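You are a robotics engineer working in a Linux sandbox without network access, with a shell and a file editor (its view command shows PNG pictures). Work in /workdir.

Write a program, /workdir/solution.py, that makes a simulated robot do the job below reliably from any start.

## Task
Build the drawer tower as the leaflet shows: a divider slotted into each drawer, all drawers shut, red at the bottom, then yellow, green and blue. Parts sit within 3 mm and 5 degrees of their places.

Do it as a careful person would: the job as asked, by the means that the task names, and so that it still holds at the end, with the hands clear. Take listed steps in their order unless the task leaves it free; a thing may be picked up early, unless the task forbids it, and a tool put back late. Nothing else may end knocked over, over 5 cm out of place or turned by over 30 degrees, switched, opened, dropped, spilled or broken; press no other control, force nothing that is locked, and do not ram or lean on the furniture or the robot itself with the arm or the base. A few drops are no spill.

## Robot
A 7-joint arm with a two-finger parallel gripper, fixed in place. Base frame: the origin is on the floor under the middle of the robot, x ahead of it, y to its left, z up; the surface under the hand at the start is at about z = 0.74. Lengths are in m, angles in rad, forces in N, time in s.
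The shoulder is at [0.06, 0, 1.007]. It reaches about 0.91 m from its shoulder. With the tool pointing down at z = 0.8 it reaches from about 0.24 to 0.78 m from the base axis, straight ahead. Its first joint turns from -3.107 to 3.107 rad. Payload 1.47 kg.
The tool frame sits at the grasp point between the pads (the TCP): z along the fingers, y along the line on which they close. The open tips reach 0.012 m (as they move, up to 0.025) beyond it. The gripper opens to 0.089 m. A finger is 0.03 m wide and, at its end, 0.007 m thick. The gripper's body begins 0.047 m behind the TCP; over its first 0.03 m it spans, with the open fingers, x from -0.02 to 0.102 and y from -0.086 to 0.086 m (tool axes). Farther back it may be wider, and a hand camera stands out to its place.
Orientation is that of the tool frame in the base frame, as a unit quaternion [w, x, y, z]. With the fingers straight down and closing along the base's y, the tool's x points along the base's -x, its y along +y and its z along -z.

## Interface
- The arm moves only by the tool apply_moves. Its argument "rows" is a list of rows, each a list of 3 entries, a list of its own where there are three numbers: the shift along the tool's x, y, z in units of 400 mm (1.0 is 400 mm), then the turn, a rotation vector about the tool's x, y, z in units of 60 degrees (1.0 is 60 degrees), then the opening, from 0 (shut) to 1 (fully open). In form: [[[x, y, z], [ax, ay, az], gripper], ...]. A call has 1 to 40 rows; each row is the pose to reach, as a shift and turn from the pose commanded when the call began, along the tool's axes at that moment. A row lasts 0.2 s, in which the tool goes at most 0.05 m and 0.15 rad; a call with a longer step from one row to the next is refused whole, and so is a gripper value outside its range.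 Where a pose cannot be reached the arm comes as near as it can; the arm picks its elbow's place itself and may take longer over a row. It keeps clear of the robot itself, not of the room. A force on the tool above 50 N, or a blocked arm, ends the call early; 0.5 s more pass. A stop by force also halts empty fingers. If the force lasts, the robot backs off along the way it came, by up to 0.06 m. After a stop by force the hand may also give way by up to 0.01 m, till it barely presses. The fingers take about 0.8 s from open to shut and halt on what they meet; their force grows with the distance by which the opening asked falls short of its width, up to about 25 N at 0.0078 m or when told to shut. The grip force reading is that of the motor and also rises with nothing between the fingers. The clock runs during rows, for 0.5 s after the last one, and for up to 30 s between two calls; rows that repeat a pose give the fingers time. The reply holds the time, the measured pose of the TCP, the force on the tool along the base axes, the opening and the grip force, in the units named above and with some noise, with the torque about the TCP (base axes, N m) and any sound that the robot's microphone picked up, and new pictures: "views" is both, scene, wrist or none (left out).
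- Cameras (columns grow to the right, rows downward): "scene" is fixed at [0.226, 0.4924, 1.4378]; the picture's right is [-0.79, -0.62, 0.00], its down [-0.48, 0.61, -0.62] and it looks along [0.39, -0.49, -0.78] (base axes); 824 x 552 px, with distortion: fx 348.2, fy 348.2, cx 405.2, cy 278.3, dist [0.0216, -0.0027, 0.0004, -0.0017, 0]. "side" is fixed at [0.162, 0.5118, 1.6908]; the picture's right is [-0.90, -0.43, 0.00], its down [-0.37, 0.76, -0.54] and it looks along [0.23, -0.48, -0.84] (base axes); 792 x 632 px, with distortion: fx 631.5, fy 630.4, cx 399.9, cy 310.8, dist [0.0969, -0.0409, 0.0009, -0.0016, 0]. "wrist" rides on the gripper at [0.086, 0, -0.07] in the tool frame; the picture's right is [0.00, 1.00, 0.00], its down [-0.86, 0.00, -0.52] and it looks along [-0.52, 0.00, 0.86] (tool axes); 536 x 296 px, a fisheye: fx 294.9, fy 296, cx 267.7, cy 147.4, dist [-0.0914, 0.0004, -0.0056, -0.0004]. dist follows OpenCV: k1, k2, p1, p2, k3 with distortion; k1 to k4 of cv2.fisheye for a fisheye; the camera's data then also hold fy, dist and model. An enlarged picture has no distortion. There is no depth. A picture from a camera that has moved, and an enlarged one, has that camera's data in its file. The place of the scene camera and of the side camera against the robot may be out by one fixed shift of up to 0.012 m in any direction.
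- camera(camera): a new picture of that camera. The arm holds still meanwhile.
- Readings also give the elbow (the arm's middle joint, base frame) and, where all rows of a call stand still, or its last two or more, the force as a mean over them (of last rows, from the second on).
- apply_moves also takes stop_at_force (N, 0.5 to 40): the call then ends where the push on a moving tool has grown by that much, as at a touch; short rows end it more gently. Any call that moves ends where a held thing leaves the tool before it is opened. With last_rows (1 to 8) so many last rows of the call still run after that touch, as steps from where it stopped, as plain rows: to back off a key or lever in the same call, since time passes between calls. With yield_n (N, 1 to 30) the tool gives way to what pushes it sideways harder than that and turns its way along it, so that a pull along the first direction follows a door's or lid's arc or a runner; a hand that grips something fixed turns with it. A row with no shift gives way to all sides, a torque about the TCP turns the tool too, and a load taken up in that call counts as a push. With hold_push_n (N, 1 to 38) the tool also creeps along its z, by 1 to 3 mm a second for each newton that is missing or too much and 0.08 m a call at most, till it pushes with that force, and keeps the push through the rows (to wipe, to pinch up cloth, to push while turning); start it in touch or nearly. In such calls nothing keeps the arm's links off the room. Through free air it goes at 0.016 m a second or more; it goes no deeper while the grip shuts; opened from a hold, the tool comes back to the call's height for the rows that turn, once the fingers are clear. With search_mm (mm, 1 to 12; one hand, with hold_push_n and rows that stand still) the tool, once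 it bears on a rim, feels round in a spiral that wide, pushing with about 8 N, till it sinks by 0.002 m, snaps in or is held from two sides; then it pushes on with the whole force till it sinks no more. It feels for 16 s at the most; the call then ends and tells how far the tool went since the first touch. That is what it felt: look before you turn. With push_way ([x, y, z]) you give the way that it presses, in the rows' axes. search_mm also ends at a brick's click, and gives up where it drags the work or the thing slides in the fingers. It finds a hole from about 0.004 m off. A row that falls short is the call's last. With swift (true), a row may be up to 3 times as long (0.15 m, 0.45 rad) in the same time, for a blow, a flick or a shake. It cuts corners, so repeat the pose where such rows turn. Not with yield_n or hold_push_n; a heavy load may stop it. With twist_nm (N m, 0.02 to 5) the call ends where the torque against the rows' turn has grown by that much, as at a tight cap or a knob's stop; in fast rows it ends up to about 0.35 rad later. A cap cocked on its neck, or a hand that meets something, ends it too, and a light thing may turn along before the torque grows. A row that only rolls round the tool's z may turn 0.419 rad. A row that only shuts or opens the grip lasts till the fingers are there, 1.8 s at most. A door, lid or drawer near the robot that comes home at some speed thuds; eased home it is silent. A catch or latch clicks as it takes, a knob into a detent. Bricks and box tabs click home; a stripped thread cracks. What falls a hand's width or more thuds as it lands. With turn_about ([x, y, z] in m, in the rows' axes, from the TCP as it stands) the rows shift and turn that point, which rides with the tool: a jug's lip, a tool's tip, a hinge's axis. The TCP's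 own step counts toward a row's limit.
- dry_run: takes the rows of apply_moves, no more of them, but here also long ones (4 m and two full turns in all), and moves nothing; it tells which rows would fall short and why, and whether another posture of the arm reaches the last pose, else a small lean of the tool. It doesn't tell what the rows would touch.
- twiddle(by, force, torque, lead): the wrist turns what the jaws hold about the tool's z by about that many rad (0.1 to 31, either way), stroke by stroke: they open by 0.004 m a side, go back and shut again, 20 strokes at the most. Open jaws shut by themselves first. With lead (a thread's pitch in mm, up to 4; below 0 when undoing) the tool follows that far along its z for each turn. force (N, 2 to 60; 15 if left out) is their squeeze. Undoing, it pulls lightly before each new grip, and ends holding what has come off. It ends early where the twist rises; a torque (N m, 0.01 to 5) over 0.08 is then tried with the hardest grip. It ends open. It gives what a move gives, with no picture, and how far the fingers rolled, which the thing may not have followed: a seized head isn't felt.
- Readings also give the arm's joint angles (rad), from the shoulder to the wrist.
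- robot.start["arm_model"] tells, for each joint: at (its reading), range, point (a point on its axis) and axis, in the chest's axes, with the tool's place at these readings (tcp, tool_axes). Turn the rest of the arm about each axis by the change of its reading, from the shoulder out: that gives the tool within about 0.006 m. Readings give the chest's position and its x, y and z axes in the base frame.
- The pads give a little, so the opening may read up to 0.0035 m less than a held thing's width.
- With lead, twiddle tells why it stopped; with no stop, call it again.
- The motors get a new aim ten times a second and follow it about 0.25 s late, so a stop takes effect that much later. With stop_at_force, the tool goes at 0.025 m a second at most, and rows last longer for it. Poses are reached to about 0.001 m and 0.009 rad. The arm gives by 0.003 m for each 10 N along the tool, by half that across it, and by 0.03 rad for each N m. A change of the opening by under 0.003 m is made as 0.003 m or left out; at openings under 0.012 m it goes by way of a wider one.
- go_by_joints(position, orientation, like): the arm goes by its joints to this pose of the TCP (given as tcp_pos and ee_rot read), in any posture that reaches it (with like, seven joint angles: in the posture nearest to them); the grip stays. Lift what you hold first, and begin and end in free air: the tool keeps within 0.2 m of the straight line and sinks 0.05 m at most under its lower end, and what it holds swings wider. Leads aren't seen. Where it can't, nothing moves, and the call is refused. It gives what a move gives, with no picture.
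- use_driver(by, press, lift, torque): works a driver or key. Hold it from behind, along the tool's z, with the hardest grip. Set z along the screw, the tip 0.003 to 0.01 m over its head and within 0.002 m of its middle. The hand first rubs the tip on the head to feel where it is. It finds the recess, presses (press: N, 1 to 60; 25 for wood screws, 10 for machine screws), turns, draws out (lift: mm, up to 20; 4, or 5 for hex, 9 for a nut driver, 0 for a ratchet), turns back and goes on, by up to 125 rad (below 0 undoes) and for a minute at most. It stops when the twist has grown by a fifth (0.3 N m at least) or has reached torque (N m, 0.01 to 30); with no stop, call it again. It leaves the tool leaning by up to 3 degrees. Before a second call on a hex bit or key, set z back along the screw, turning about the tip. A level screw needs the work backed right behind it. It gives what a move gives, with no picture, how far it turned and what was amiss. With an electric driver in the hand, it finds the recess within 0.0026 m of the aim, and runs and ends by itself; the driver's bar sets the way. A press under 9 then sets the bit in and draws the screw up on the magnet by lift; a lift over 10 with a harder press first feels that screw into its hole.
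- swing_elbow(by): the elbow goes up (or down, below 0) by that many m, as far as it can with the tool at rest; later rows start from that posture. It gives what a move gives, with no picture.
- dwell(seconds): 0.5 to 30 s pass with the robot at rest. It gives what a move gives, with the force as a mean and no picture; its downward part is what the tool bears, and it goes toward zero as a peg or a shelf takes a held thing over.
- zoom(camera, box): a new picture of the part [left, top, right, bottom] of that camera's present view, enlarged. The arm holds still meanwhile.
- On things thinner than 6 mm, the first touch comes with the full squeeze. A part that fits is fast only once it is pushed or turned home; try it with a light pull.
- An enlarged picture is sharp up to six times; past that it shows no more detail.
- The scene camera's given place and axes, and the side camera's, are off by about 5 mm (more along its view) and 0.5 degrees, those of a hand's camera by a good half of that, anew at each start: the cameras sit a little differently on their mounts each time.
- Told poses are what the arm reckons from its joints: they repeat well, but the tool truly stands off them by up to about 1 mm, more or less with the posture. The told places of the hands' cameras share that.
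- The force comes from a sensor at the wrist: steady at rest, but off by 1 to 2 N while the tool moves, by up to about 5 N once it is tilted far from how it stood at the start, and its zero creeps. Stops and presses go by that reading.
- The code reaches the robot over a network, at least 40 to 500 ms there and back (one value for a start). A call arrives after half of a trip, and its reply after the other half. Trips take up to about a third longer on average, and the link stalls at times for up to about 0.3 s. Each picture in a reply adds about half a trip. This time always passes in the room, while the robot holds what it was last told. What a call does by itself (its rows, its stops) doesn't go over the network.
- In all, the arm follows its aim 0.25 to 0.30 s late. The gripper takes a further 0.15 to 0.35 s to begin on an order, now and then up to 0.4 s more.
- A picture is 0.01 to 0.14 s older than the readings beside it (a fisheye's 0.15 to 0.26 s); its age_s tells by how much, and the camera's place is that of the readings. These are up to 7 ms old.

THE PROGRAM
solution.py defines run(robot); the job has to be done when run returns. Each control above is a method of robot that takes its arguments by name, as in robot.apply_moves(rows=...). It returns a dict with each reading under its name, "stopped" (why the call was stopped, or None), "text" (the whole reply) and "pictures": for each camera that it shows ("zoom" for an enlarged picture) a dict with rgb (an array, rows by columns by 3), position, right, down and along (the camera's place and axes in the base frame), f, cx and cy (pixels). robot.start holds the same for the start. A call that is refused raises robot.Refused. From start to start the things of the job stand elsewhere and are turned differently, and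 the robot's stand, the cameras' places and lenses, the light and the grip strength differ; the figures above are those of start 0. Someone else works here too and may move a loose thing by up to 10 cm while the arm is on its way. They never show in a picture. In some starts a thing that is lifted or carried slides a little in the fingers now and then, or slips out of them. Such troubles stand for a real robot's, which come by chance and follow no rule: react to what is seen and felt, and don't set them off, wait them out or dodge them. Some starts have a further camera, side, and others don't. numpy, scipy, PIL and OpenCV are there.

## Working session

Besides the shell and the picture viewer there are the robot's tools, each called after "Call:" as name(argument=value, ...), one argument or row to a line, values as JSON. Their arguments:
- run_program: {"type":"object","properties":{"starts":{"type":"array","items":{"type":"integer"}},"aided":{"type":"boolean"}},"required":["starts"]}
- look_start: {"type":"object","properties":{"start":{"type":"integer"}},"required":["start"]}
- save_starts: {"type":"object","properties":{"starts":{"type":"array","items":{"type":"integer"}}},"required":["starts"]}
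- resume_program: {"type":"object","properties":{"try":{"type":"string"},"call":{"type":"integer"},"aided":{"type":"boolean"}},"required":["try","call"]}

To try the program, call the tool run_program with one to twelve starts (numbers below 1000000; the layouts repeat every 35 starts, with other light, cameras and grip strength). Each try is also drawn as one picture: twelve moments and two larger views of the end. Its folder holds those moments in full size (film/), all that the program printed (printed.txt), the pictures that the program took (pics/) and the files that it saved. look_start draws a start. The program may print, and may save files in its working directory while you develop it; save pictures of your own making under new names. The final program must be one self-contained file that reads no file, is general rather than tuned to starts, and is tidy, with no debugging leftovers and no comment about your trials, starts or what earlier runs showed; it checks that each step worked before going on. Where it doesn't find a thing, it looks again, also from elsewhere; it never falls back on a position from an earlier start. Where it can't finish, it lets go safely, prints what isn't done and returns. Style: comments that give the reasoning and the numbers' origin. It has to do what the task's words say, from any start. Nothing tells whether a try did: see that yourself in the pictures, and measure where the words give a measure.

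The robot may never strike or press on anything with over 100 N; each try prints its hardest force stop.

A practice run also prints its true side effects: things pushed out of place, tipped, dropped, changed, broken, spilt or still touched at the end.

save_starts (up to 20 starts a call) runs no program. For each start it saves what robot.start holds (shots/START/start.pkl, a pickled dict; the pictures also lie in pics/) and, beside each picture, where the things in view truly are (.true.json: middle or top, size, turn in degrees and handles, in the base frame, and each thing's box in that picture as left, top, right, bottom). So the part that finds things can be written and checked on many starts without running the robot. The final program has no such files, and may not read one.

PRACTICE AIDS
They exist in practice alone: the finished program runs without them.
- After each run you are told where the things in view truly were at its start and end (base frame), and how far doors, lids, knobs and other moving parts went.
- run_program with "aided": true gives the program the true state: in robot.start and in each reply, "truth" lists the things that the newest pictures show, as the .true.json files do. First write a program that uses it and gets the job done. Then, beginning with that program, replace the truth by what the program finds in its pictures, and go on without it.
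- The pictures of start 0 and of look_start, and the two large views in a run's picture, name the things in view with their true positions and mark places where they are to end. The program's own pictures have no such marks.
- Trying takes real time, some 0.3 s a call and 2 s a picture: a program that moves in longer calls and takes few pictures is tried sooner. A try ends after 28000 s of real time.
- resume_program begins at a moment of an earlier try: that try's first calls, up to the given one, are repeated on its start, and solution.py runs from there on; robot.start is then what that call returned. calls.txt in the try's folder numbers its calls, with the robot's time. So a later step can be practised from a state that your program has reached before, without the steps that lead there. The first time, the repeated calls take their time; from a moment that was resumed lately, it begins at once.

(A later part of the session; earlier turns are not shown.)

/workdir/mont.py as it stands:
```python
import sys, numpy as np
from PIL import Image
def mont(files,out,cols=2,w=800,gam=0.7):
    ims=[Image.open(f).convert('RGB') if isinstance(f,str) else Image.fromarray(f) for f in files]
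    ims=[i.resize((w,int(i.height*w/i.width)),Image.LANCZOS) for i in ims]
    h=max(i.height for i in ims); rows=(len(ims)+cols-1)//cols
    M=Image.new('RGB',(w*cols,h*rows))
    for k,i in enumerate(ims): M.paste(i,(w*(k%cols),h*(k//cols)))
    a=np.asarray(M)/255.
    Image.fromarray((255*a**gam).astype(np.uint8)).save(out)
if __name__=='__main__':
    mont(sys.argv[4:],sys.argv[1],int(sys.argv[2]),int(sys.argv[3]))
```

```bash
cd /workdir; sed -n 1,400p dev/src/50_job.py
```

```text
# ---------------------------------------------------------------- the job

STEPS = [name for colour in ('red', 'yellow', 'green', 'blue')
         for name in ('frame', colour + ' drawer', 'divider')] + ['cover']


def survey_stations(turn):
    """Poses that show the whole table; turn sets them aside, for a look from elsewhere.

    The way goes out along an arc with the camera looking straight down (it is set 0.54 rad to the
    fingers), twice raising its eye to the leaflet, and back along an inner arc for what the fingers hid.
    """
    outer = [(azimuth, 0.45, 1.2, 0, 0, 0.9) if abs(azimuth) == 0.2 else (azimuth, 0.51, 1.14, 0, 0, 0.54)
             for azimuth in (-0.8, -0.4, -0.2, 0, 0.2, 0.4, 0.8)]
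    inner = [(0.7 * side, 0.37, 1.06, 0.6 * side, 0, 0.25) for side in (1, 0, -1)]
    return [from_polar(azimuth + turn, *rest) for azimuth, *rest in outer + inner]


# The room that the hand needs round the tower, most of it in front; no part is parked there.
TOWER_YARD = Solid([[-85, 85, -135, 85, 0, 50]])

# Where to try next, in steps of a goal's play, when a part lands on an edge instead of going in.
NUDGES = [(0, 0), (0, 0), (1, 0), (-1, 0), (0, 1), (2, 0), (-2, 0), (0, -1),
          (1, 1), (-1, 1), (3, 0), (-3, 0), (1, -1), (-1, -1)]

SURE = 0.33              # a close fit matches by 0.45 to 0.9 on the part, and by under 0.3 off it
PATIENCE = 10            # setbacks in a row, without a part built in, before the job is given up


class Job:
    def __init__(self, robot):
        self.arm = Arm(robot)
        self.leaflet = None
        self.tower = []                  # the plate, and the parts built onto it
        self.loose = []                  # the other parts, and the dividers' block
        self.slots = BLOCK_SLOTS         # the slots that still hold a divider
        self.ground = None               # a polygon that is known to be table
        self.load = None                 # the part in the hand, posed in the tool frame
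        self.grip = None                 # how it was taken
        self.origin = None               # and from where
        self.lost = []                   # parts that have to be searched for, posed as last known
        self.hues = {name: hue(colour) for name, colour in COLOURS.items()}      # renewed at each pick
        self.setbacks = 0                # since a part was last built in
        self.tries = []                  # the tool's poses at a fallen divider since then
        self.taken = []                  # places that looked free since then, but did not feel so

    # -- what is where

    def things(self, *but):
        return [thing for thing in [self.leaflet, *self.tower, *self.loose] if thing and thing not in but]

    @property
    def to_do(self):
        return STEPS[max(0, len(self.tower) - 1):]

    @property
    def block(self):
        return next((thing for thing in self.loose if thing.name == 'block'), None)

    @property
    def strays(self):
        """The loose parts that a survey would miss."""
        return [thing for thing in self.loose if thing.shape is DIVIDER or not thing.standing]

    @property
    def top_tier(self):
        """The topmost frame with its drawer and divider as far as they are in, or else the plate."""
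        return self.tower[max(k for k, thing in enumerate(self.tower) if thing.shape in (PLATE, FRAME)):]

    def goal(self):
        name = self.to_do[0]
        return Goal(name, self.top_tier[1 if name == 'divider' else 0])

    def wanted(self, found=()):
        """The names and shapes of what has to be about besides the tower and the things found."""
        shapes = {'frame': FRAME, 'cover': COVER}
        wanted = ([(name, shapes.get(name, DRAWER)) for name in self.to_do if name != 'divider']
                  + [('block', block_with(self.slots))] + ([] if self.tower else [('plate', PLATE)]))
        for thing in found:
            if (thing.name, thing.shape) in wanted:
                wanted.remove((thing.name, thing.shape))
        return wanted

    def sweep(self, stations, points=None):
        views = []
        for T in stations:
            if find_route(self.arm.aim, T, self.arm.opening, self.things()):
                self.travel(T)
                views.append(self.arm.look(points))
        if not views:
            raise Trouble('the arm has no way to a place from which to look')
        return views

    def first_survey(self):
        """Finds the leaflet and the parts, and calibrates the hand camera on them."""
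        arm, stations = self.arm, survey_stations(0.07 * self.setbacks)
        arm.grip(FULL_OPENING)
        arm.rise(max(0, 1.12 - arm.aim[2, 3]))
        arm.unwind(stations[0])
        views = self.sweep(stations)
        self.leaflet = find_leaflet(views)
        self.loose = find_parts(views, self.wanted(), [self.leaflet])
        arm.mount_error = calibrate(views, self.loose, arm.mount_error)

        # Close views from all sides settle the camera's place for the distance it will work at.
        part = min(self.loose, key=lambda thing: norm(thing.middle[:2] - [0.48, 0]))
        close = self.sweep(stations_round(part.middle, 0.12, self.things()))
        self.loose = find_parts(views, self.wanted(), [self.leaflet], self.loose)
        arm.mount_error = calibrate(views + close, self.loose, arm.mount_error)
        self.ground = ground_under(self.loose)
        if self.wanted(self.loose):
            self.survey()

    def survey(self):
        """Looks over the whole table again, since something is not where it was."""
        self.arm.grip(FULL_OPENING)
        if len(self.tower) == 1:
            self.loose.append(self.tower.pop())
        views, before, block = [], self.loose, self.block
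        fallen = self.strays
        for turn in (0.1, -0.15):
            views += self.sweep(survey_stations(turn * (-1) ** int(self.setbacks)))
            self.find_tower(views, fallen)
            self.loose = fallen + find_parts(views, self.wanted(fallen), [self.leaflet, *self.tower, *fallen], before)
            if not self.wanted(self.loose):
                break
        # What is missed because a fallen part covers it is taken to be still there.
        for thing in before:
            if ((thing.name, thing.shape) in self.wanted(self.loose) and any(overlap(thing, part) for part in fallen)
                    and not any(overlap(thing, part) for part in self.loose if part not in fallen)):
                self.loose.append(thing)
        # From afar its empty slots look like dividers, so the block is taken not to have been turned round.
        if block and self.block and gap(block.T, self.block.T)[1] > np.pi / 2:
            self.block.T = self.block.T @ flat(0, 0, 0, np.pi)

    def find_tower(self, views, fallen):
        """Follows the tower, by its top frame, should it have been pushed aside."""
        frames = [thing for thing in self.tower if thing.shape is FRAME]
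        if not frames:
            return
        top = frames[-1]

        def fit_at(T):
            others = [Thing('', thing.shape, T @ inv(top.T) @ thing.T) for thing in self.tower if thing is not top]
            return Fit(FRAME, T, views, on_level(6 * MM, 0.07), others + fallen)

        fit = fit_at(top.T)
        if fit.match < SURE:
            places = rim_places(views, FRAME, 6, free_cells([]), pose((0, 0, top.T[2, 3] - TABLE)),
                                yaw_of(top.T) + np.radians(np.arange(-60, 61, 4)))
            fit = max((fit_at(T) for T in places if gap(T, top.T)[0] < 0.12), key=lambda f: f.match, default=fit)
        if fit.match > SURE and gap(fit.T, top.T)[0] > 2 * MM:
            push = fit.T @ inv(top.T)
            for thing in self.tower:
                thing.T = push @ thing.T

    def look_round(self, spot, part, guesses):
        """The best find of a part in views from all sides of a spot, as (worth, pose)."""
        things = self.things()
        tops = [thing.middle[2] for thing in self.things(self.leaflet) if norm(thing.middle[:2] - spot[:2]) < 0.09]
        spot = np.r_[spot[:2], np.mean([TABLE + 0.01, max(tops, default=TABLE)])]
        stations = stations_round(spot, 0.18 + spot[2] - TABLE, things)
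        if len(stations) < 3:
            return 0, None
        views = self.sweep(stations, spot + 0.1 * np.vstack([np.eye(3), -np.eye(3)] * 2))
        return find_fallen(views, part.shape, self.hues[part.name], spot, guesses, things)

    def search(self, part):
        """Looks closely for a part that has fallen, which may even have landed in its place."""
        self.arm.grip(FULL_OPENING)
        goal, finds = self.goal(), [(LIKELY, None)]
        centre = part.middle if part.fell_at is None else part.fell_at
        for way in np.array([0, 1, 1j, -1, -1j]) * (0.11 + 0.015 * self.setbacks) * np.exp(0.7j * self.setbacks):
            spot = centre + [way.real, way.imag, 0]
            worth, T = self.look_round(spot, part, [part.T, self.origin, goal.home])
            # A find at the rim of the pictures gets a square look of its own.
            if FAINT < worth < CERTAIN and norm((apply(T, part.shape.middle) - spot)[:2]) > 0.05:
                worth, T = self.look_round(apply(T, part.shape.middle), part, [T])
            finds.append((worth, T))
            if worth > CERTAIN:
                break
        worth, T = max(finds, key=lambda find: find[0])
        if T is not None:
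            self.lost.remove(part)
            if part.name == goal.name and goal.met_by(T):
                self.tower.append(Thing(part.name, part.shape, goal.home))
            else:
                self.loose.append(Thing(part.name, part.shape, T))
                self.loose[-1].fell_at = centre if worth < CERTAIN else None

    def choose_front(self):
        """The plate is the same either way round; the front goes where drawers are easiest to put in."""
        plate = next((thing for thing in self.loose if thing.name == 'plate'), None)
        if plate is None:
            raise Trouble('the foot plate is not to be seen')
        self.loose.remove(plate)

        def trouble_with(T):
            goals = [Goal('drawer', Thing('frame', FRAME, raised(T, z * MM))) for z in (12, 132)]
            return (sum(goal.best([self.leaflet])[0] for goal in goals)
                    + 0.3 * min(1, goals[0].best(self.things())[0]))

        plate.T = min((plate.T, plate.T @ flat(0, 0, 0, np.pi)), key=trouble_with)
        self.tower = [plate]

    # -- moving about

    def travel(self, T):
        if self.arm.flipped and self.load is None:
            # A move by the joints may stray by 0.2 m and sink by 0.05 m, so it is made high up and near.
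            rest = from_polar(polar(self.arm.aim)[0], 0.45, 1.1, *polar(self.arm.aim)[3:4])
            self.arm.follow(find_route(self.arm.aim, rest, self.arm.opening, self.things()) or [])
            if self.arm.tool[2, 3] > 1.05:
                self.arm.unwind(rest)
        route = find_route(self.arm.aim, T, self.arm.opening, self.things(), self.load)
        if route is None:
            raise Trouble('no clear way for the arm')
        self.arm.go(route)

    def look_at(self, *things):
        return self.arm.look(np.vstack([apply(thing.T, thing.shape.points) for thing in things]))

    def holds(self):
        return self.load is not None and abs(self.arm.width - self.grip.width) < 1.5 * MM

    def held(self):
        """The part in the hand, posed in the base frame."""
        return Thing(self.load.name, self.load.shape, self.arm.tool @ self.load.T)

    def tool_for(self, T):
        """The tool's pose that puts the part in the hand at T."""
        return T @ inv(self.load.T)

    def measure_load(self):
        """Measures the part in the hand anew. Gives the view, or None if it did not show the part.

        The pads fix the part across themselves; along them it may have slid or turned. A little
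        play across them is allowed for the camera's own errors, which the base shares.
        """
        if not self.holds():
            raise Trouble(f'the {self.load.name} is no longer between the fingers')
        view, tool, shape = self.look_at(self.held()), self.arm.tool, self.load.shape
        slid = self.load.T @ self.grip.T
        start = tool @ pose(slid[:3, 3] * [1, 0, 1], turn_of(slid) * [0, 1, 0]) @ inv(self.grip.T)
        along = np.cross(tool[:3, 1], start[:3, 2])
        axes = np.c_[along, tool[:3, 1], np.cross(along, tool[:3, 1])]
        lever = apply(start, shape.middle) - apply(tool, 0.014 * UP)

        def fit_from(T, slide):
            basis = freedoms([slide, MM, slide], [0, 20 * slide, 0.006], axes, lever)
            return Fit(shape, T, [view], basis, self.things())

        if shape is DIVIDER and self.grip.width < NARROW:
            # Seen edge on, it shows no slide, which has to be felt; so its clearest picture stands.
            fit = fit_from(start, 0)
            if fit.seen > 0.1 and fit.match > max(SURE, self.load.match):
                self.load.T, self.load.match = inv(tool) @ fit.T, fit.match
            return view if fit.seen < 0.1 or fit.match > SURE else None
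        fit = fit_from(start, 2 * MM)
        for slide in (8 * MM, 16 * MM, 8 * MM):
            far = fit_from(fit.T, slide)
            if far.match > fit.match + 0.03:
                fit = fit_from(far.T, 2 * MM)
            elif fit.match > SURE:
                break
        if fit.match < SURE:
            return None
        self.load.T = inv(tool) @ fit.T
        return view

    # -- picking and putting down

    def candidates(self, name):
        """The parts of that name, each with the other things that are in its way."""
        parts = [(part, self.things(part)) for part in self.loose if part.name == name]
        if name == 'divider' and self.block and not parts:
            for y in self.slots:
                rest = Thing('block', block_with(tuple(slot for slot in self.slots if slot != y)), self.block.T)
                divider = Thing(name, DIVIDER, rest.T @ pose((0, y * MM, 4 * MM)))
                parts.append((divider, self.things(self.block) + [rest]))
        return parts

    def pick(self, part, grip):
        """Lifts a part. Gives False if a close look shows it the other way round than thought."""
        arm = self.arm
        seen = part if part in self.loose else self.block
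        within = inv(seen.T) @ part.T
        arm.grip(grip.opening)
        self.travel(part.T @ grip.hover)
        # The height is left a little free here as at the tower, so that the camera's errors cancel.
        basis = freedoms([4 * MM, 4 * MM, 1.5 * MM], [0, 0, 0.04]) if seen.standing else any_way(4 * MM, 0.04)
        if seen.shape is DIVIDER:
            basis = freedoms([MM, 3 * MM, 0], [0, 0, 0.04], seen.T[:3, :3])
        start = levelled(seen.T, TABLE) if seen.standing else seen.T
        views = [self.look_at(seen)]
        fit = either_way(seen.shape, start, views, basis, self.things(seen))
        if fit.match < SURE:
            raise Trouble(f'the {seen.name} is not where it was')
        seen.T = fit.T
        if gap(fit.T, start)[1] > 1:
            return False
        part.T = seen.T @ within
        if part.shape is not DIVIDER:
            self.hues[part.name] = np.median(face_hues(part.shape, part.T, views, self.things(part)), 0)
        arm.line(part.T @ grip.hover)
        if not arm.feel(part.T @ grip.T, 5):
            raise Trouble(f'the fingers met something on their way to the {part.name}')
        arm.grip(0)
        self.load, self.grip, self.origin = Thing(part.name, part.shape, inv(arm.tool) @ part.T), grip, part.T
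        self.load.T[1, 3] = inv(grip.T)[1, 3]          # closing has centred it between the pads
        if seen is part:
            self.loose.remove(part)
        if not self.holds() or (seen is part and self.measure_load() is None):
            self.let_go()
            raise Trouble(f'the fingers did not close on the {part.name}')
        if seen is not part:
            self.slots = tuple(y for y in self.slots if abs(y * MM - within[1, 3]) > MM)
            seen.shape = block_with(self.slots)
        down, clear, up = (part.T @ raised(grip.T, height) for height in (0, 0.012, CARRY))
        arm.go(straight(down, clear, 0.004) + straight(clear, up, 0.015))
        self.measure_load()
        return True

    def let_go(self):
        arm, on_end = self.arm, self.load.shape is not DIVIDER and tilt_of(self.held().T) > 1
        arm.grip(self.grip.opening)
        self.load = None
        if on_end:                       # rising fingers would catch a drawer's front
            arm.line(arm.aim @ WITHDRAWN, 0.01)
        arm.rise(0.045)

    def park(self, place):
        """Stands the part in the hand on the table."""
        self.travel(self.tool_for(raised(place, CARRY)))
        # A part that cannot be measured may hang lower than thought, and so touch down early.
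        slack = 4 * MM if self.measure_load() else 0.025
        self.arm.line(self.tool_for(raised(place, CARRY)))
        self.arm.feel(self.tool_for(raised(place, -MM)), 3)
        self.measure_load()
        part = self.held()
        if part.middle[2] - part.shape.middle[2] > TABLE + slack:
            self.taken.append(Thing('', part.shape, place))
            raise Trouble(f'something stands where the {part.name} was to be put down')
        self.loose.append(Thing(part.name, part.shape, levelled(part.T, TABLE)))
        self.let_go()

    def put_down(self):
        """Parks the part in the hand near where it came from, as it now lies in the fingers."""
        grip = Grip(inv(self.load.T), self.grip.width, self.grip.opening)
        place = levelled(self.origin, TABLE)
        things = self.things() + self.taken
        if not can_park(self.load.shape, grip, place, things, 2 * MM):
            way = plan_parking(Thing('', self.load.shape, place), [(0, grip)], things, [], self.ground)[1]
            place = place if way is None else way[1]
        self.park(place)

    def shift(self, part, goal=None, away_from=None):
        """Moves a part to a free place, from which it is easy to take to its goal if it has one."""
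        things = self.things(part)
        keep_out = [Thing('', TOWER_YARD, thing.T) for thing in (self.tower[0], away_from)] if away_from else []
        holds = list(itertools.islice(usable_grips(part, things), 5))
        way = plan_parking(part, holds, things, keep_out + self.taken, self.ground, goal)[1]
        if way is not None and self.pick(part, way[0]):
            self.park(way[1])
        return way is not None

    def fetch(self, goal):
        """Gets the next part into the hand, by way of the table where need be; gives its seat."""
        for _ in range(6):
            plans = []
            for part, things in self.candidates(goal.name):
                cost, way = plan_direct(part.T, goal, things)
                # Parts near the tower go first, which makes room there.
                plans.append((cost + 2 * norm(part.middle - apply(self.tower[0].T, np.array([0, -0.1, 0]))),
                              cost, part, way))
            if not plans:
                raise Trouble(f'no {goal.name} is to be seen')
            _, cost, part, way = min(plans, key=lambda plan: plan[0])
            least, ideal = goal.best([self.leaflet, *self.tower])
            if ideal is None:
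                break
            if cost > least + 0.55 and part.shape is not DIVIDER and self.shift(part, goal):
                continue
            if way is not None:
                seat = self.sight(goal, *way)
                if self.pick(part, way[0]):
                    return seat
            elif not self.make_room(part, goal, *ideal):
                break
        raise Trouble(f'no way to take the {goal.name} to the tower')

    def make_room(self, part, goal, grip, seat):
        """Moves aside a loose part that is in the hand's way, at the tower or at this part."""
        needs = [(stops(seat, grip, goal.rise), grip)]
        needs += [(stops(part.T, hold, CARRY), hold)
                  for _, hold in itertools.islice(usable_grips(part, [self.leaflet, *self.tower]), 3)]
        return any(self.shift(other, away_from=part)
                   for poses, hold in needs for other in list(self.loose)
                   if other not in (part, self.block) and not roomy(poses, hold.opening, [other]))
```

```bash
cd /workdir; sed -n 400,760p dev/src/50_job.py
```

```text
                   if other not in (part, self.block) and not roomy(poses, hold.opening, [other]))

    # -- building in

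    def sight(self, goal, grip, seat):
        """Measures the top tier before a part in the hand hides it, and gives the seat as it then is.

        The hand is turned as it will be with the part, so the camera's errors cancel.
        """
        base, T = goal.base, raised(seat @ grip.T, goal.rise)
        ahead = np.cross(T[:3, 1], UP)
        centred = pose(0.7 * ahead * ((base.middle - T[:3, 3]) @ ahead)) @ T
        self.arm.grip(NARROW)
        self.travel(centred if Posture(centred).strain < np.inf and roomy([centred], NARROW, self.things()) else T)
        views, within = [self.look_at(base)], inv(base.T) @ seat

        def fit_of(thing, T, basis=freedoms([3 * MM, 3 * MM, 1.5 * MM], [0, 0, 0.02])):
            return Fit(thing.shape, T, views, basis, self.things(thing))

        frame, *contents = self.top_tier
        # Half of its edges still match when it has slid along the others, so a wider search has its say.
        near, far = fit_of(frame, frame.T), fit_of(frame, fit_of(frame, frame.T, on_level(15 * MM, 0.06)).T)
        fit = far if far.match > near.match + 0.1 else near
        if fit.match < SURE:
            raise Trouble(f'the {frame.name} is not where it was')
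        push = fit.T @ inv(frame.T)
        for thing in self.tower if fit is far else self.top_tier:
            thing.T = push @ thing.T
        if contents:
            drawer, shut = contents[0], Goal(contents[0].name, frame)
            slide = freedoms([MM, 6 * MM, 0.5 * MM], [0, 0, 0.005], frame.T[:3, :3])
            fit = max((fit_of(drawer, shut.home @ pose((0, -out, 0)), slide) for out in (4 * MM, 14 * MM)),
                      key=lambda fit: fit.match)
            if fit.match < SURE:
                raise Trouble(f'the {drawer.name} is not where it was')
            # Sight is good to about 1 mm; what three pushes have not mended is left if it is within bounds.
            if shut.open_by(fit.T) > (1.5 if drawer.pushes < 3 else 2.4) * MM:
                self.push_home(drawer, shut, fit.T)
                raise Trouble(f'the {drawer.name} had come open')
            drawer.T = fit_of(drawer, fit.T).T
        return base.T @ within

    def push_home(self, drawer, goal, T):
        """Shuts a drawer that stands open at T; a divider that goes in askew may draw it along."""
        arm, way = self.arm, goal.best(self.things(*self.top_tier[1:]))[1]
        drawer.pushes += 1
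        if way is None:
            return
        grip, knob = way[0], T @ pose((0, -3 * MM, 0))         # farther from its front than at a pick
        arm.grip(grip.opening)
        self.travel(knob @ grip.hover)
        if arm.feel(knob @ grip.T, 3):
            arm.grip(0)
            arm.feel(pose(goal.home[:3, 1] * goal.open_by(T) + 0.6 * MM * UP) @ arm.aim, 2.5)
            arm.grip(grip.opening)
        arm.rise(0.045)

    def check(self):
        """Measures the part in the hand, and insists on seeing it there."""
        view = self.measure_load()
        if view is None:
            raise Trouble(f'the {self.load.name} does not look as it should in the fingers')
        return view

    def height_over(self, seat):
        return (self.held().middle - apply(seat, self.load.shape.middle))[2]

    def lower(self, goal, seat):
        """Lowers the part by touch, trying a little aside whenever it lands on an edge."""
        arm = self.arm
        poses = [self.tool_for(raised(seat, height)) for height in (0, goal.rise)]
        if strain_of(poses) == np.inf or clearance(poses[0], self.grip.opening, self.things()) < -2 * MM:
            raise Trouble(f'the {goal.name} has slid too far in the fingers')
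        arm.line(poses[1])
        # How far over its seat a part may seem to be when it is down; a divider's height is hard to see.
        slack = 12 * MM if goal.shape is DIVIDER else 2.5 * MM
        for nudge in NUDGES:
            aimed = pose(goal.base.T[:3, :2] @ (goal.play * nudge)) @ seat
            arm.feel(self.tool_for(raised(aimed, goal.mouth + 7 * MM)), 3)
            self.check()
            arm.settle(self.tool_for(raised(aimed, goal.mouth + 4 * MM)))
            touched = not arm.feel(self.tool_for(raised(aimed, -4 * MM)), 3)
            if 1.5 * MM < self.height_over(seat) < 0.65 * goal.mouth:
                # It has gone in, but rubs on the tapers that centre it.
                stopped = not arm.feel(raised(arm.aim, -self.height_over(seat) - 4 * MM), 7)
                touched = stopped or not arm.arrived
            self.check()
            if not touched:
                raise Trouble(f'there is nothing under the {goal.name}')
            if self.height_over(seat) < slack:
                return aimed
            if goal.shape is DIVIDER:
                self.load.T = inv(arm.tool) @ raised(self.held().T, min(0, goal.mouth - self.height_over(seat)))
            arm.line(raised(arm.aim, goal.mouth + 7 * MM - min(self.height_over(seat), goal.mouth)))
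        raise Trouble(f'the {goal.name} does not go into its place')

    def shut(self, goal, lowered):
        """Slides the drawer in, swinging its back end aside if that meets a post.

        It is steered home by sight, since a push that could be felt would shift the light tower.
        """
        arm = self.arm
        lifted = raised(lowered, self.height_over(lowered) + 0.6 * MM)
        for swing in (0, 0, 1, -1, 2, -2, 3, -3):
            start = lifted @ pose((0, -44 * MM, 0), (0, 0, 0.005 * swing)) @ pose((0, 44 * MM, 0))
            arm.settle(self.tool_for(start))
            still_open = goal.out
            for _ in range(3):
                free = arm.feel(pose(goal.home[:3, 1] * still_open) @ arm.aim, 2)
                self.check()
                still_open = goal.open_by(self.held().T)
                if still_open < (0.7 * MM if free else 1.5 * MM):
                    return
                if not free:
                    break
        raise Trouble(f'the {goal.name} does not shut')

    def build_in(self, goal, seat):
        if goal.shape in (FRAME, COVER):
            # The pegs have half a millimetre of play, which must not add up from tier to tier.
            drift = (self.tower[0].middle - goal.base.middle) * [1, 1, 0]
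            seat = pose(np.clip(drift, -0.4 * MM, 0.4 * MM)) @ seat
        self.travel(self.tool_for(raised(seat, goal.rise)))
        # Under the part, and in its shade, the base matches less well than in the open.
        fit = Fit(goal.base.shape, goal.base.T, [self.check()], on_level(3 * MM, 0.02),
                  self.things(goal.base) + [self.held()])
        if fit.seen > 0.12 and fit.match < 0.7 * SURE:
            raise Trouble(f'the {goal.base.name} is no longer where it was')
        lowered = self.lower(goal, seat)
        if goal.out:
            self.shut(goal, lowered)
        self.lost.append(self.held())
        self.let_go()
        part = Thing(goal.name, goal.shape, goal.home)
        fit = Fit(part.shape, part.T, [self.look_at(part)], any_way(2 * MM, 0.03), self.things())
        if fit.match < SURE or not goal.met_by(fit.T):
            raise Trouble(f'the {goal.name} does not sit in its place')
        self.tower.append(part)
        self.lost.pop()

    # -- putting right what has fallen

    def reach_down(self, part, grip, back=0.04 * UP):
        """Closes the fingers on a fallen part, coming from that far back, and lifts it."""
        arm, at = self.arm, part.T @ grip.T
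        arm.grip(grip.opening)
        self.travel(pose(back) @ at)
        fit = Fit(part.shape, part.T, [self.look_at(part)], on_level(2 * MM, 0.02), self.things(part))
        if fit.seen > 0.2 and fit.match < SURE:
            raise Trouble(f'the fallen {part.name} is not where it was')
        at = fit.T @ grip.T
        arm.line(pose(back) @ at)
        advance = at[:3, 2] * (tip_reach(grip.width) - tip_reach(grip.opening))
        # A divider's edges can be taken only with the tips right down on whatever it lies on.
        further = 6 * MM if part.shape is DIVIDER and grip.width > NARROW else 0
        if not arm.feel(pose(-advance) @ raised(at, -further), 2.5):
            if arm.aim[2, 3] > at[2, 3] + 3 * MM:
                raise Trouble(f'the fingers met something on their way to the fallen {part.name}')
            # The tips move forward as they close; they are to end pressing by 2 mm, about 4 N.
            arm.follow([raised(arm.aim, -advance[2] - further / 3)])
        arm.grip(0)
        self.loose.remove(part)
        self.lost.append(part)
        # Any other width than the part's own means that they have missed it, or hold something more.
        if not any(max(width - 4 * MM, 1.2 * MM) < arm.width < width + 2 * MM
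                   for width in (DIVIDER.size if part.shape is DIVIDER else [grip.width])):
            arm.grip(grip.opening)
            arm.feel(pose(back) @ at, 4)
            raise Trouble(f'the fingers did not close on the fallen {part.name}')
        self.grip = Grip(inv(fit.T) @ arm.tool, arm.width, grip.opening)
        self.load = Thing(part.name, part.shape, inv(self.grip.T))
        self.lost.remove(part)
        arm.rise(CARRY)

    def set_down(self):
        """Lowers the part in the hand till it touches, and lets go; where it ends has to be seen."""
        lowest = apply(self.held().T, self.load.shape.hull)[:, 2].min()
        self.arm.feel(raised(self.arm.aim, TABLE - 2 * MM - lowest), 2.5)
        self.lost.append(self.held())
        self.let_go()

    def stand_up(self, part, things):
        """Takes a divider that lies on the table by its ends, and stands it on its edge."""
        lying = min(lying_poses(part.T), key=lambda T: end_grip_cost(T, things))
        if not alike(DIVIDER, part.T, lying @ LYING, 2.5 * MM, 0.08) or end_grip_cost(lying, things) == np.inf:
            return False
        upright = Thing(part.name, DIVIDER, lying @ flat(0, 0, 0, -np.pi / 2))
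        way = plan_parking(upright, [(0, END_GRIP)], things, [], self.ground)[1]
        if way is None:
            return False
        part.T = lying @ LYING
        self.reach_down(part, END_GRIP)
        self.travel(self.tool_for(raised(way[1], CARRY)))
        # On an edge of 2.4 mm it topples from a tilt of 5 degrees on, so its angle in the fingers counts.
        self.measure_load()
        self.arm.settle(self.tool_for(raised(way[1], 0.01)))
        self.set_down()
        return True

    def lay_out(self, part, things, play=3.5 * MM, squeeze=0.0):
        """Seizes a divider however it lies, and lays it on the table where there is room to stand it up."""
        def cost_of(option):
            # A way of holding the hand that has been tried on this part before goes to the back.
            return option[0] + 0.4 * sum(gap(part.T @ option[1].T, T)[1] < 0.25 for T in self.tries)

        for _, grip in sorted(snatches(part.T, things, play, squeeze), key=cost_of)[:4]:
            tool = plan_laying(part.T, grip, things, self.ground)
            if tool is not None:
                self.tries.append(part.T @ grip.T)
                self.reach_down(part, grip)
                self.travel(raised(tool, TABLE + CARRY - apply(part.T, DIVIDER.hull)[:, 2].min()))
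                self.set_down()
                return True
        return False

    def drag(self, part, things):
        """Slides a divider under the fingertips, away from whatever leaves them no room."""
        arm, plan = self.arm, plan_drag(part.T, things)
        if plan is None:
            return False
        tool, shift = plan
        arm.grip(0)
        self.travel(raised(tool, 0.04))
        self.loose.remove(part)
        self.lost.append(part)
        if not arm.feel(raised(tool, -4 * MM), 2) and arm.aim[2, 3] < tool[2, 3] + 4 * MM:
            arm.wipe(shift, 3)
            part.T = pose(shift) @ part.T
        arm.rise(0.045)
        return True

    def right_divider(self, part):
        """Brings a fallen divider one step nearer to standing on the table."""
        things = self.things(part)
        # Behind a drawer's ribs there are but 3.4 mm to spare for a finger.
        if not (self.stand_up(part, things) or self.lay_out(part, things) or self.drag(part, things)
                or self.lay_out(part, things, 1.6 * MM, 1.5 * MM)):
            raise Trouble('no way to take the fallen divider')
        self.search(self.lost[-1])

    def topple(self, part):
        """Tips a part that has landed on its side back onto its floor."""
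        arm, plan = self.arm, abs(part.T[2, 2]) < 0.35 and plan_topple(part, self.things(part))
        if not plan:
            return False
        start, end = plan
        arm.grip(0)
        self.travel(raised(start, 0.04))
        self.loose.remove(part)
        self.lost.append(part)
        if arm.feel(start, 3):
            arm.feel(end, 4)
        arm.rise(0.06)
        part.T = pose(0.5 * (end - start)[:3, 3]) @ part.T
        self.search(part)
        return True

    def upend(self, part):
        """Stands a part that has landed upside down on its back end, from where it can be tipped."""
        plan = part.T[2, 2] < 0 and plan_upending(part, self.things(part), self.ground)
        if not plan:
            return False
        grip, stand = plan
        self.reach_down(part, grip, (part.T @ grip.T @ WITHDRAWN - part.T @ grip.T)[:3, 3])
        self.travel(self.tool_for(raised(stand, STAND_OFF)))
        self.set_down()
        self.search(self.lost[-1])
        return True

    def rescue(self, part):
        if part.shape is DIVIDER:
            self.right_divider(part)
        elif self.topple(part) or self.upend(part) or self.shift(part, away_from=self.tower[0]) or self.shift(part):
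            self.survey()                # what it lay on may have moved
        else:
            raise Trouble(f'no way to take the fallen {part.name}')

    def in_need(self, part):
        """Whether a stray part has to be put right before the building goes on."""
        if part.shape is not DIVIDER:
            return True
        return tilt_of(part.T) > 0.15 or not any(grip.final for _, grip in usable_grips(part, self.things(part)))

    # -- the whole

    def free_hand(self):
        """Gets the hand empty and clear after a setback."""
        if self.load and not self.holds():
            self.lost.append(self.held())
            self.load = None
        if self.load is None:
            self.arm.grip(max(self.arm.width, NARROW))
        self.arm.rise(0.06)
        if self.load and self.grip in grips(self.load.shape):
            self.put_down()
        elif self.load:
            self.set_down()

    def regroup(self):
        """After a setback, finds out anew where everything is."""
        self.free_hand()
        for part in self.strays:
            self.loose.remove(part)
            self.lost.append(part)
        for part in list(self.lost):
            self.search(part)
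        if self.to_do:
            self.survey()
        missing = self.wanted(self.loose)
        self.lost = [part for part in self.lost if part.shape is DIVIDER or (part.name, part.shape) in missing]

    def build(self):
        upset = False
        while self.to_do and self.setbacks < PATIENCE:
            try:
                if self.ground is None:
                    self.first_survey()
                elif upset:
                    self.regroup()
                elif not self.tower:
                    self.choose_front()
                elif any(map(self.in_need, self.strays)):
                    self.setbacks += 0.5
                    self.rescue(next(filter(self.in_need, self.strays)))
                elif self.lost:
                    raise Trouble(f'the fallen {self.lost[0].name} is not to be seen')
                else:
                    goal = self.goal()
                    self.build_in(goal, self.fetch(goal))
                    self.setbacks, self.tries, self.taken = 0, [], []
                upset = False
            except (Trouble, ValueError) as trouble:         # the sums fail on pictures that show nothing
                print(f'Setback: {trouble}.')
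                self.setbacks, upset = self.setbacks + 1, True

    def finish(self):
        """Leaves the hand empty and clear of everything."""
        with suppress(Trouble):
            self.free_hand()
        with suppress(Trouble):
            if self.load:
                self.set_down()
        with suppress(Trouble):
            self.travel(from_polar(0, 0.37, 1.1))
        print('Not built in: ' + ', '.join(self.to_do) + '.' if self.to_do else 'The tower is built.')


def run(robot):
    job = Job(robot)
    job.build()
    job.finish()
```

```bash
cd /workdir; ls runs | tail -12; d=$(ls -d runs/033_start84); ls $d; sed -n 340,385p $d/printed.txt | cut -c1-260
```

```text
032_start48
032_start49
033_start50
033_start51
033_start52
033_start53
033_start54
033_start80
033_start81
033_start82
033_start83
033_start84
calls.txt
film
film.png
log.txt
pics
printed.txt
solution.py
views.pkl
```

```bash
cd /workdir; d=runs/033_start84; sed -n 345,372p $d/log.txt | cut -c1-250; cat dev/hook.py
```

```text
  t=471 grip/pick n=2 z=0.9337 err [ 0.1 -0.1 -0.2  1.5 -4.2  1.9] F [-0.1, 0.2, -0.2] w 0.0381 j3 0.36 j6 1.18 j7 0.45  
  t=475 go/travel n=19 z=0.8334 err [-0.   0.5 -0.4 -3.9 -2.3 -3.3] F [-0.1, 0.2, -0.1] w 0.0381 j3 0.35 j6 0.85 j7 -0.21  
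    fit v[90] pick drawer m=0.68 seen=0.48 f=740 d [ 0.5 -0.1 -0.   0.   0.   0.1]
    fit v[90] pick drawer m=0.52 seen=0.39 f=740 d [-0.5  0.8 -0.1  0.   0.   0.5]
  t=477 go/line n=2 z=0.8333 err [ 0.   0.9 -0.5 -3.9 -2.3 -3.4] F [-0.1, 0.3, -0.1] w 0.0381 j3 0.35 j6 0.85 j7 -0.21  
  t=481 feel/pick n=16 z=0.7717 err [-0.4 -0.1 -0.4 -4.  -0.3 -3.4] F [0.1, -0.1, 0.0] w 0.0381 j3 0.30 j6 0.72 j7 -0.18  
  t=482 grip/pick n=2 z=0.7718 err [-0.3 -0.1 -0.3 -3.9 -2.3 -3.4] F [0.2, 0.1, 0.4] w 0.024 j3 0.30 j6 0.72 j7 -0.18  
    fit v[91] measure_load drawer m=0.66 seen=0.42 f=447 d [ 0.3  0.   0.1 -2.5  0.   2.6]
    fit v[91] measure_load drawer m=0.66 seen=0.42 f=447 d [-0.  -0.   0.  -0.  -0.   0.3]
  t=485 go/pick n=10 z=0.8497 err [ 0.2  0.5  0.6  1.9  2.1 -1.4] F [-0.3, -0.1, 0.3] w 0.024 j3 0.34 j6 0.89 j7 -0.23  
    fit v[92] measure_load drawer m=0.08 seen=0.42 f=446 d [ 0.1  1.5 -1.2 -4.2 -0.   1.4]
    fit v[92] measure_load drawer m=0.11 seen=0.45 f=446 d [   0.5  -13.6  -24.4 -184.6   -0.1   -0.2]
    fit v[92] measure_load drawer m=0.11 seen=0.45 f=446 d [ 0.3 -1.2 -0.3 -0.6 -0.   0.2]
    fit v[92] measure_load drawer m=0.28 seen=0.49 f=446 d [  -0.2    5.3  -18.3 -316.3    0.3    0.5]
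    fit v[92] measure_load drawer m=0.57 seen=0.50 f=446 d [  0.3  -4.5  -1.  -45.5   0.    0.2]
    fit v[92] measure_load drawer m=0.78 seen=0.55 f=446 d [ -1.3  -1.4  -5.2 -37.   -1.1   1.9]
    fit v[92] measure_load drawer m=0.78 seen=0.55 f=446 d [-0.  -0.  -0.   0.   0.  -0.1]
> build_in green drawer  cpu 67
  t=489 go/travel n=15 z=0.9346 err [ 0.3 -0.  -0.2 -0.9  5.9  4.6] F [-0.2, -0.1, 0.1] w 0.024 j3 0.45 j6 0.33 j7 1.03  
    fit v[93] measure_load drawer m=0.78 seen=0.51 f=612 d [-0.2  0.1 -0.6 -2.7  0.   2.9]
    fit v[93] measure_load drawer m=0.78 seen=0.51 f=612 d [-0.   0.   0.   0.3 -0.   0.2]
    fit v[93] build_in frame m=0.00 seen=0.00 f=612 d [ 0.  0.  0.  0.  0. -0.]
  t=491 go/line n=2 z=0.9351 err [ 0.2 -0.3 -0.  -1.2  2.   3.1] F [0.2, -0.2, -0.2] w 0.024 j3 0.45 j6 0.33 j7 1.05  
  t=493 feel/lower n=6 z=0.9121 err [-0.3  0.2 -0.  -1.8  2.1  5. ] F [0.2, -0.1, -0.2] w 0.024 j3 0.43 j6 0.30 j7 1.18  
    fit v[94] measure_load drawer m=0.78 seen=0.51 f=613 d [-0.2  0.3  0.   0.1  0.   1.3]
    fit v[94] measure_load drawer m=0.77 seen=0.51 f=613 d [-0.  -0.  -0.  -0.2  0.   0.2]
  t=494 go/line n=2 z=0.9088 err [-0.1  0.2 -0.3 -3.1  2.1  1. ] F [0.1, 0.1, -0.1] w 0.024 j3 0.43 j6 0.30 j7 1.20  
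  t=497 feel/lower n=12 z=0.8637 err [-0.5 -0.6 -0.4 -2.   0.1  3.5] F [0.2, -0.1, -0.3] w 0.024 j3 0.36 j6 0.27 j7 1.49  


# ======== DEV HOOK ========
import pickle as _pk, time as _tm, traceback as _tb, sys as _sys
np.set_printoptions(suppress=True, linewidth=200, precision=1)
_L = dict(f=None, views=[], n=0, calls=0, job=None)
def _log(*a):
    print(*a, file=_L['f'], flush=True)
def _d(A, B):
    D = inv(A) @ B
    return np.r_[D[:3, 3], turn_of(D)] * 1e3
_print = print
def print(*a, **k):
    if 'file' in k: return _print(*a, **k)
    _log('PRINT', *a)
    if _L.get('echo'): _print(*a)
_follow = Arm.follow
def _f(self, poses, **o):
    T = poses[-1]; ok = _follow(self, poses, **o); r = self.reading
    _log(f"  t={r['clock']:.0f} {_sys._getframe(1).f_code.co_name}/{_sys._getframe(2).f_code.co_name} n={len(poses)} z={r['tcp_pos'][2]:.4f} err", np.r_[self.tool[:3,3]-T[:3,3], turn_of(self.tool@inv(T))]*1e3, 'F', r['ft_force'], 'w', r['grip_width'], 'j3 %.2f j6 %.2f j7 %.2f'%tuple(r['joint angles'][i] for i in (2,5,6)), (r['stopped'] or '')[:90], r.get('sound') or '')
    return ok
Arm.follow = _f
_call = Arm.call
def _c(self, control, **k):
    T = self.tool; r = _call(self, control, **k)
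    if control == 'swing_elbow': _log(f"  t={r['clock']:.0f} swing j3 {self.reading['joint angles'][2]:.2f} -> {r['joint angles'][2]:.2f}", (np.array(r['tcp_pos'])-T[:3,3])*1e3, r['stopped'] or '')
    return r
Arm.call = _c
_look = Arm.look
def _lk(self, points=None):
    v = _look(self, points); v.id = _L['n']; _L['n'] += 1; v.fits = []; j = _L['job']
    v.rec = dict(id=v.id, jpg=cv2.imencode('.png', v.rgb)[1], f=v.f, centre=v.centre, told=v.told, tool=v.tool, width=self.width, M=self.mount_error, fits=v.fits,
                 things=[(t.name, t.shape.boxes, t.T.copy()) for t in j.things()], load=j.load and (j.load.name, j.load.T.copy()), by=_sys._getframe(2).f_code.co_name)
    _L['views'].append(v.rec); return v
Arm.look = _lk
_fit = Fit.__init__
def _ft(self, shape, T, views, basis, *a, **k):
    _fit(self, shape, T, views, basis, *a, **k); fr = _sys._getframe(1); st = []
    while fr: st.append(fr.f_code.co_name); fr = fr.f_back
    if 'find_leaflet' in st: _log(f'    leaflet m={self.match:.2f} seen={self.seen:.2f}')
    if not {'find_parts', 'calibrate', 'find_leaflet', 'find_fallen'} & set(st):
        nm = {id(FRAME): 'frame', id(DRAWER): 'drawer', id(DIVIDER): 'divider', id(COVER): 'cover', id(PLATE): 'plate'}.get(id(shape), 'block')
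        _log(f"    fit v{[v.id for v in views]} {[s for s in st if s[0]!='<' and s not in ('either_way','fit_from','fit_at','fit_of')][0]} {nm} m={self.match:.2f} seen={self.seen:.2f} f={views[-1].f:.0f} d", _d(T, self.T))
        for v in views: v.fits.append((nm, shape.boxes, T, self.T, self.match))
Fit.__init__ = _ft
def _wrap(name):
    fn = getattr(Job, name)
    def w(self, *a, **k):
        _log('>', name, *[getattr(x, 'name', '') for x in a], *[('grip', x.T[:3,3]*1e3, round(float(x.cost),2)) for x in a if isinstance(x, Grip)], f'cpu {_tm.process_time():.0f}')
        r = fn(self, *a, **k)
        if 'survey' in name: _log('  M', _d(np.eye(4), self.arm.mount_error), [(t.name, np.round(t.middle[:2]*1e3,1).tolist(), round(float(np.degrees(yaw_of(t.T))),1)) for t in self.things()])
        return r
    setattr(Job, name, w)
for _n in ('first_survey', 'survey', 'sight', 'pick', 'park', 'build_in', 'regroup', 'search', 'put_down', 'stand_up', 'lay_out', 'reach_down', 'set_down', 'drag', 'topple', 'upend', 'make_room', 'shift', 'push_home'):
    if hasattr(Job, _n): _wrap(_n)
_init = Job.__init__
def _i(self, robot): _L['job'] = self; _init(self, robot)
Job.__init__ = _i
_run = run
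def run(robot):
    _L.update(f=open('log.txt', 'w'), views=[], n=0)
    try: _run(robot)
    except Exception: _log(_tb.format_exc()); _print(_tb.format_exc()[-600:])
    finally:
        _pk.dump(_L['views'], open('views.pkl', 'wb')); j = _L['job']; _log('END', len(j.tower), 'clock', j.arm.reading['clock'], f'cpu {_tm.process_time():.0f}')
_ff = find_fallen
def find_fallen(views, shape, own, spot, guesses, things):
    part = _sys._getframe(1).f_locals['part']; w, T = _ff(views, shape, own, spot, guesses, things)
    _log('PRINT found w %.2f tilt %.2f' % (w, tilt_of(T)), np.round(apply(T, shape.middle) * 1e3))
    views[0].rec['search'] = dict(ids=[v.id for v in views], name=part.name, spot=spot, guesses=guesses, own=own)
    if _L.get('truth'):
        c = [np.array(t['centre']) for t in _L['truth'] if all(k in t['name'] for k in part.name.split())]
        if c: _log('PRINT off %.0f' % (min(norm(x - apply(T, part.shape.middle)) for x in c) * 1e3))
    return w, T
_call0 = Arm.call
def _c0(self, control, **k):
    r = _call0(self, control, **k)
    if control == 'zoom' and r.get('truth'): _L['truth'] = r['truth']
    return r
Arm.call = _c0
```

```bash
cd /workdir/dev; OMP_NUM_THREADS=1 python3 ov.py 033_start84 91 92 93 94; cat lib.py | head -40; cat ov.py
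```

```text
import sys,pickle,time,glob,json
sys.path.insert(0,'/workdir'); sys.path.insert(0,'/workdir/dev')
exec(compile(''.join(open(f).read() for f in sorted(glob.glob('/workdir/dev/src/*.py'))),'/workdir/solution.py','exec'))
np.set_printoptions(suppress=True,linewidth=170,precision=2)
from lib import *
from mont import mont
def mkview(r,M=None):
    rgb=cv2.imdecode(r['jpg'],1); t=r['told']
    v=View(dict(rgb=rgb,f=r['f'],cx=r['centre'][0],cy=r['centre'][1],right=t[:3,0],down=t[:3,1],along=t[:3,2],position=t[:3,3]),r['tool'],r['width'],r['M'] if M is None else M); return v
def draw(r,up=2,raw=False):
    v=mkview(r); im=(255*(v.rgb/255.)**.6).astype(np.uint8); im=cv2.resize(im,None,fx=up,fy=up,interpolation=cv2.INTER_CUBIC)
    last={}
    for f in r['fits']:
        if f[0] not in last or f[4]>last[f[0]][4]: last[f[0]]=f
    ths=[Thing(n,Shape(b,[0],pitch=1.5*MM),T) for n,b,T0,T,m in last.values()]
    for t,c in zip([] if raw else ths,[(255,0,255),(0,255,255),(255,255,0)]):
        P=apply(t.T,t.shape.points); s=v.shows(P,ths)
        for u in (v.project(P[s])+.5)*up-.5: cv2.circle(im,tuple(np.rint(u*8).astype(int)),6,c,-1,cv2.LINE_AA,3)
    cv2.putText(im,f"{r['id']} {r['by']}",(5,25),0,.9,(255,255,255),2)
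    return im
if __name__=='__main__':
    V=pickle.load(open(glob.glob(f'/workdir/runs/{sys.argv[1]}')[0]+'/views.pkl','rb')); ids=sys.argv[2:]
    mont([draw(V[int(i.rstrip('r'))],raw=i.endswith('r')) for i in ids],'/workdir/m1.png',2 if len(ids)<=4 else 3,560 if len(ids)<=4 else 480,1)
```

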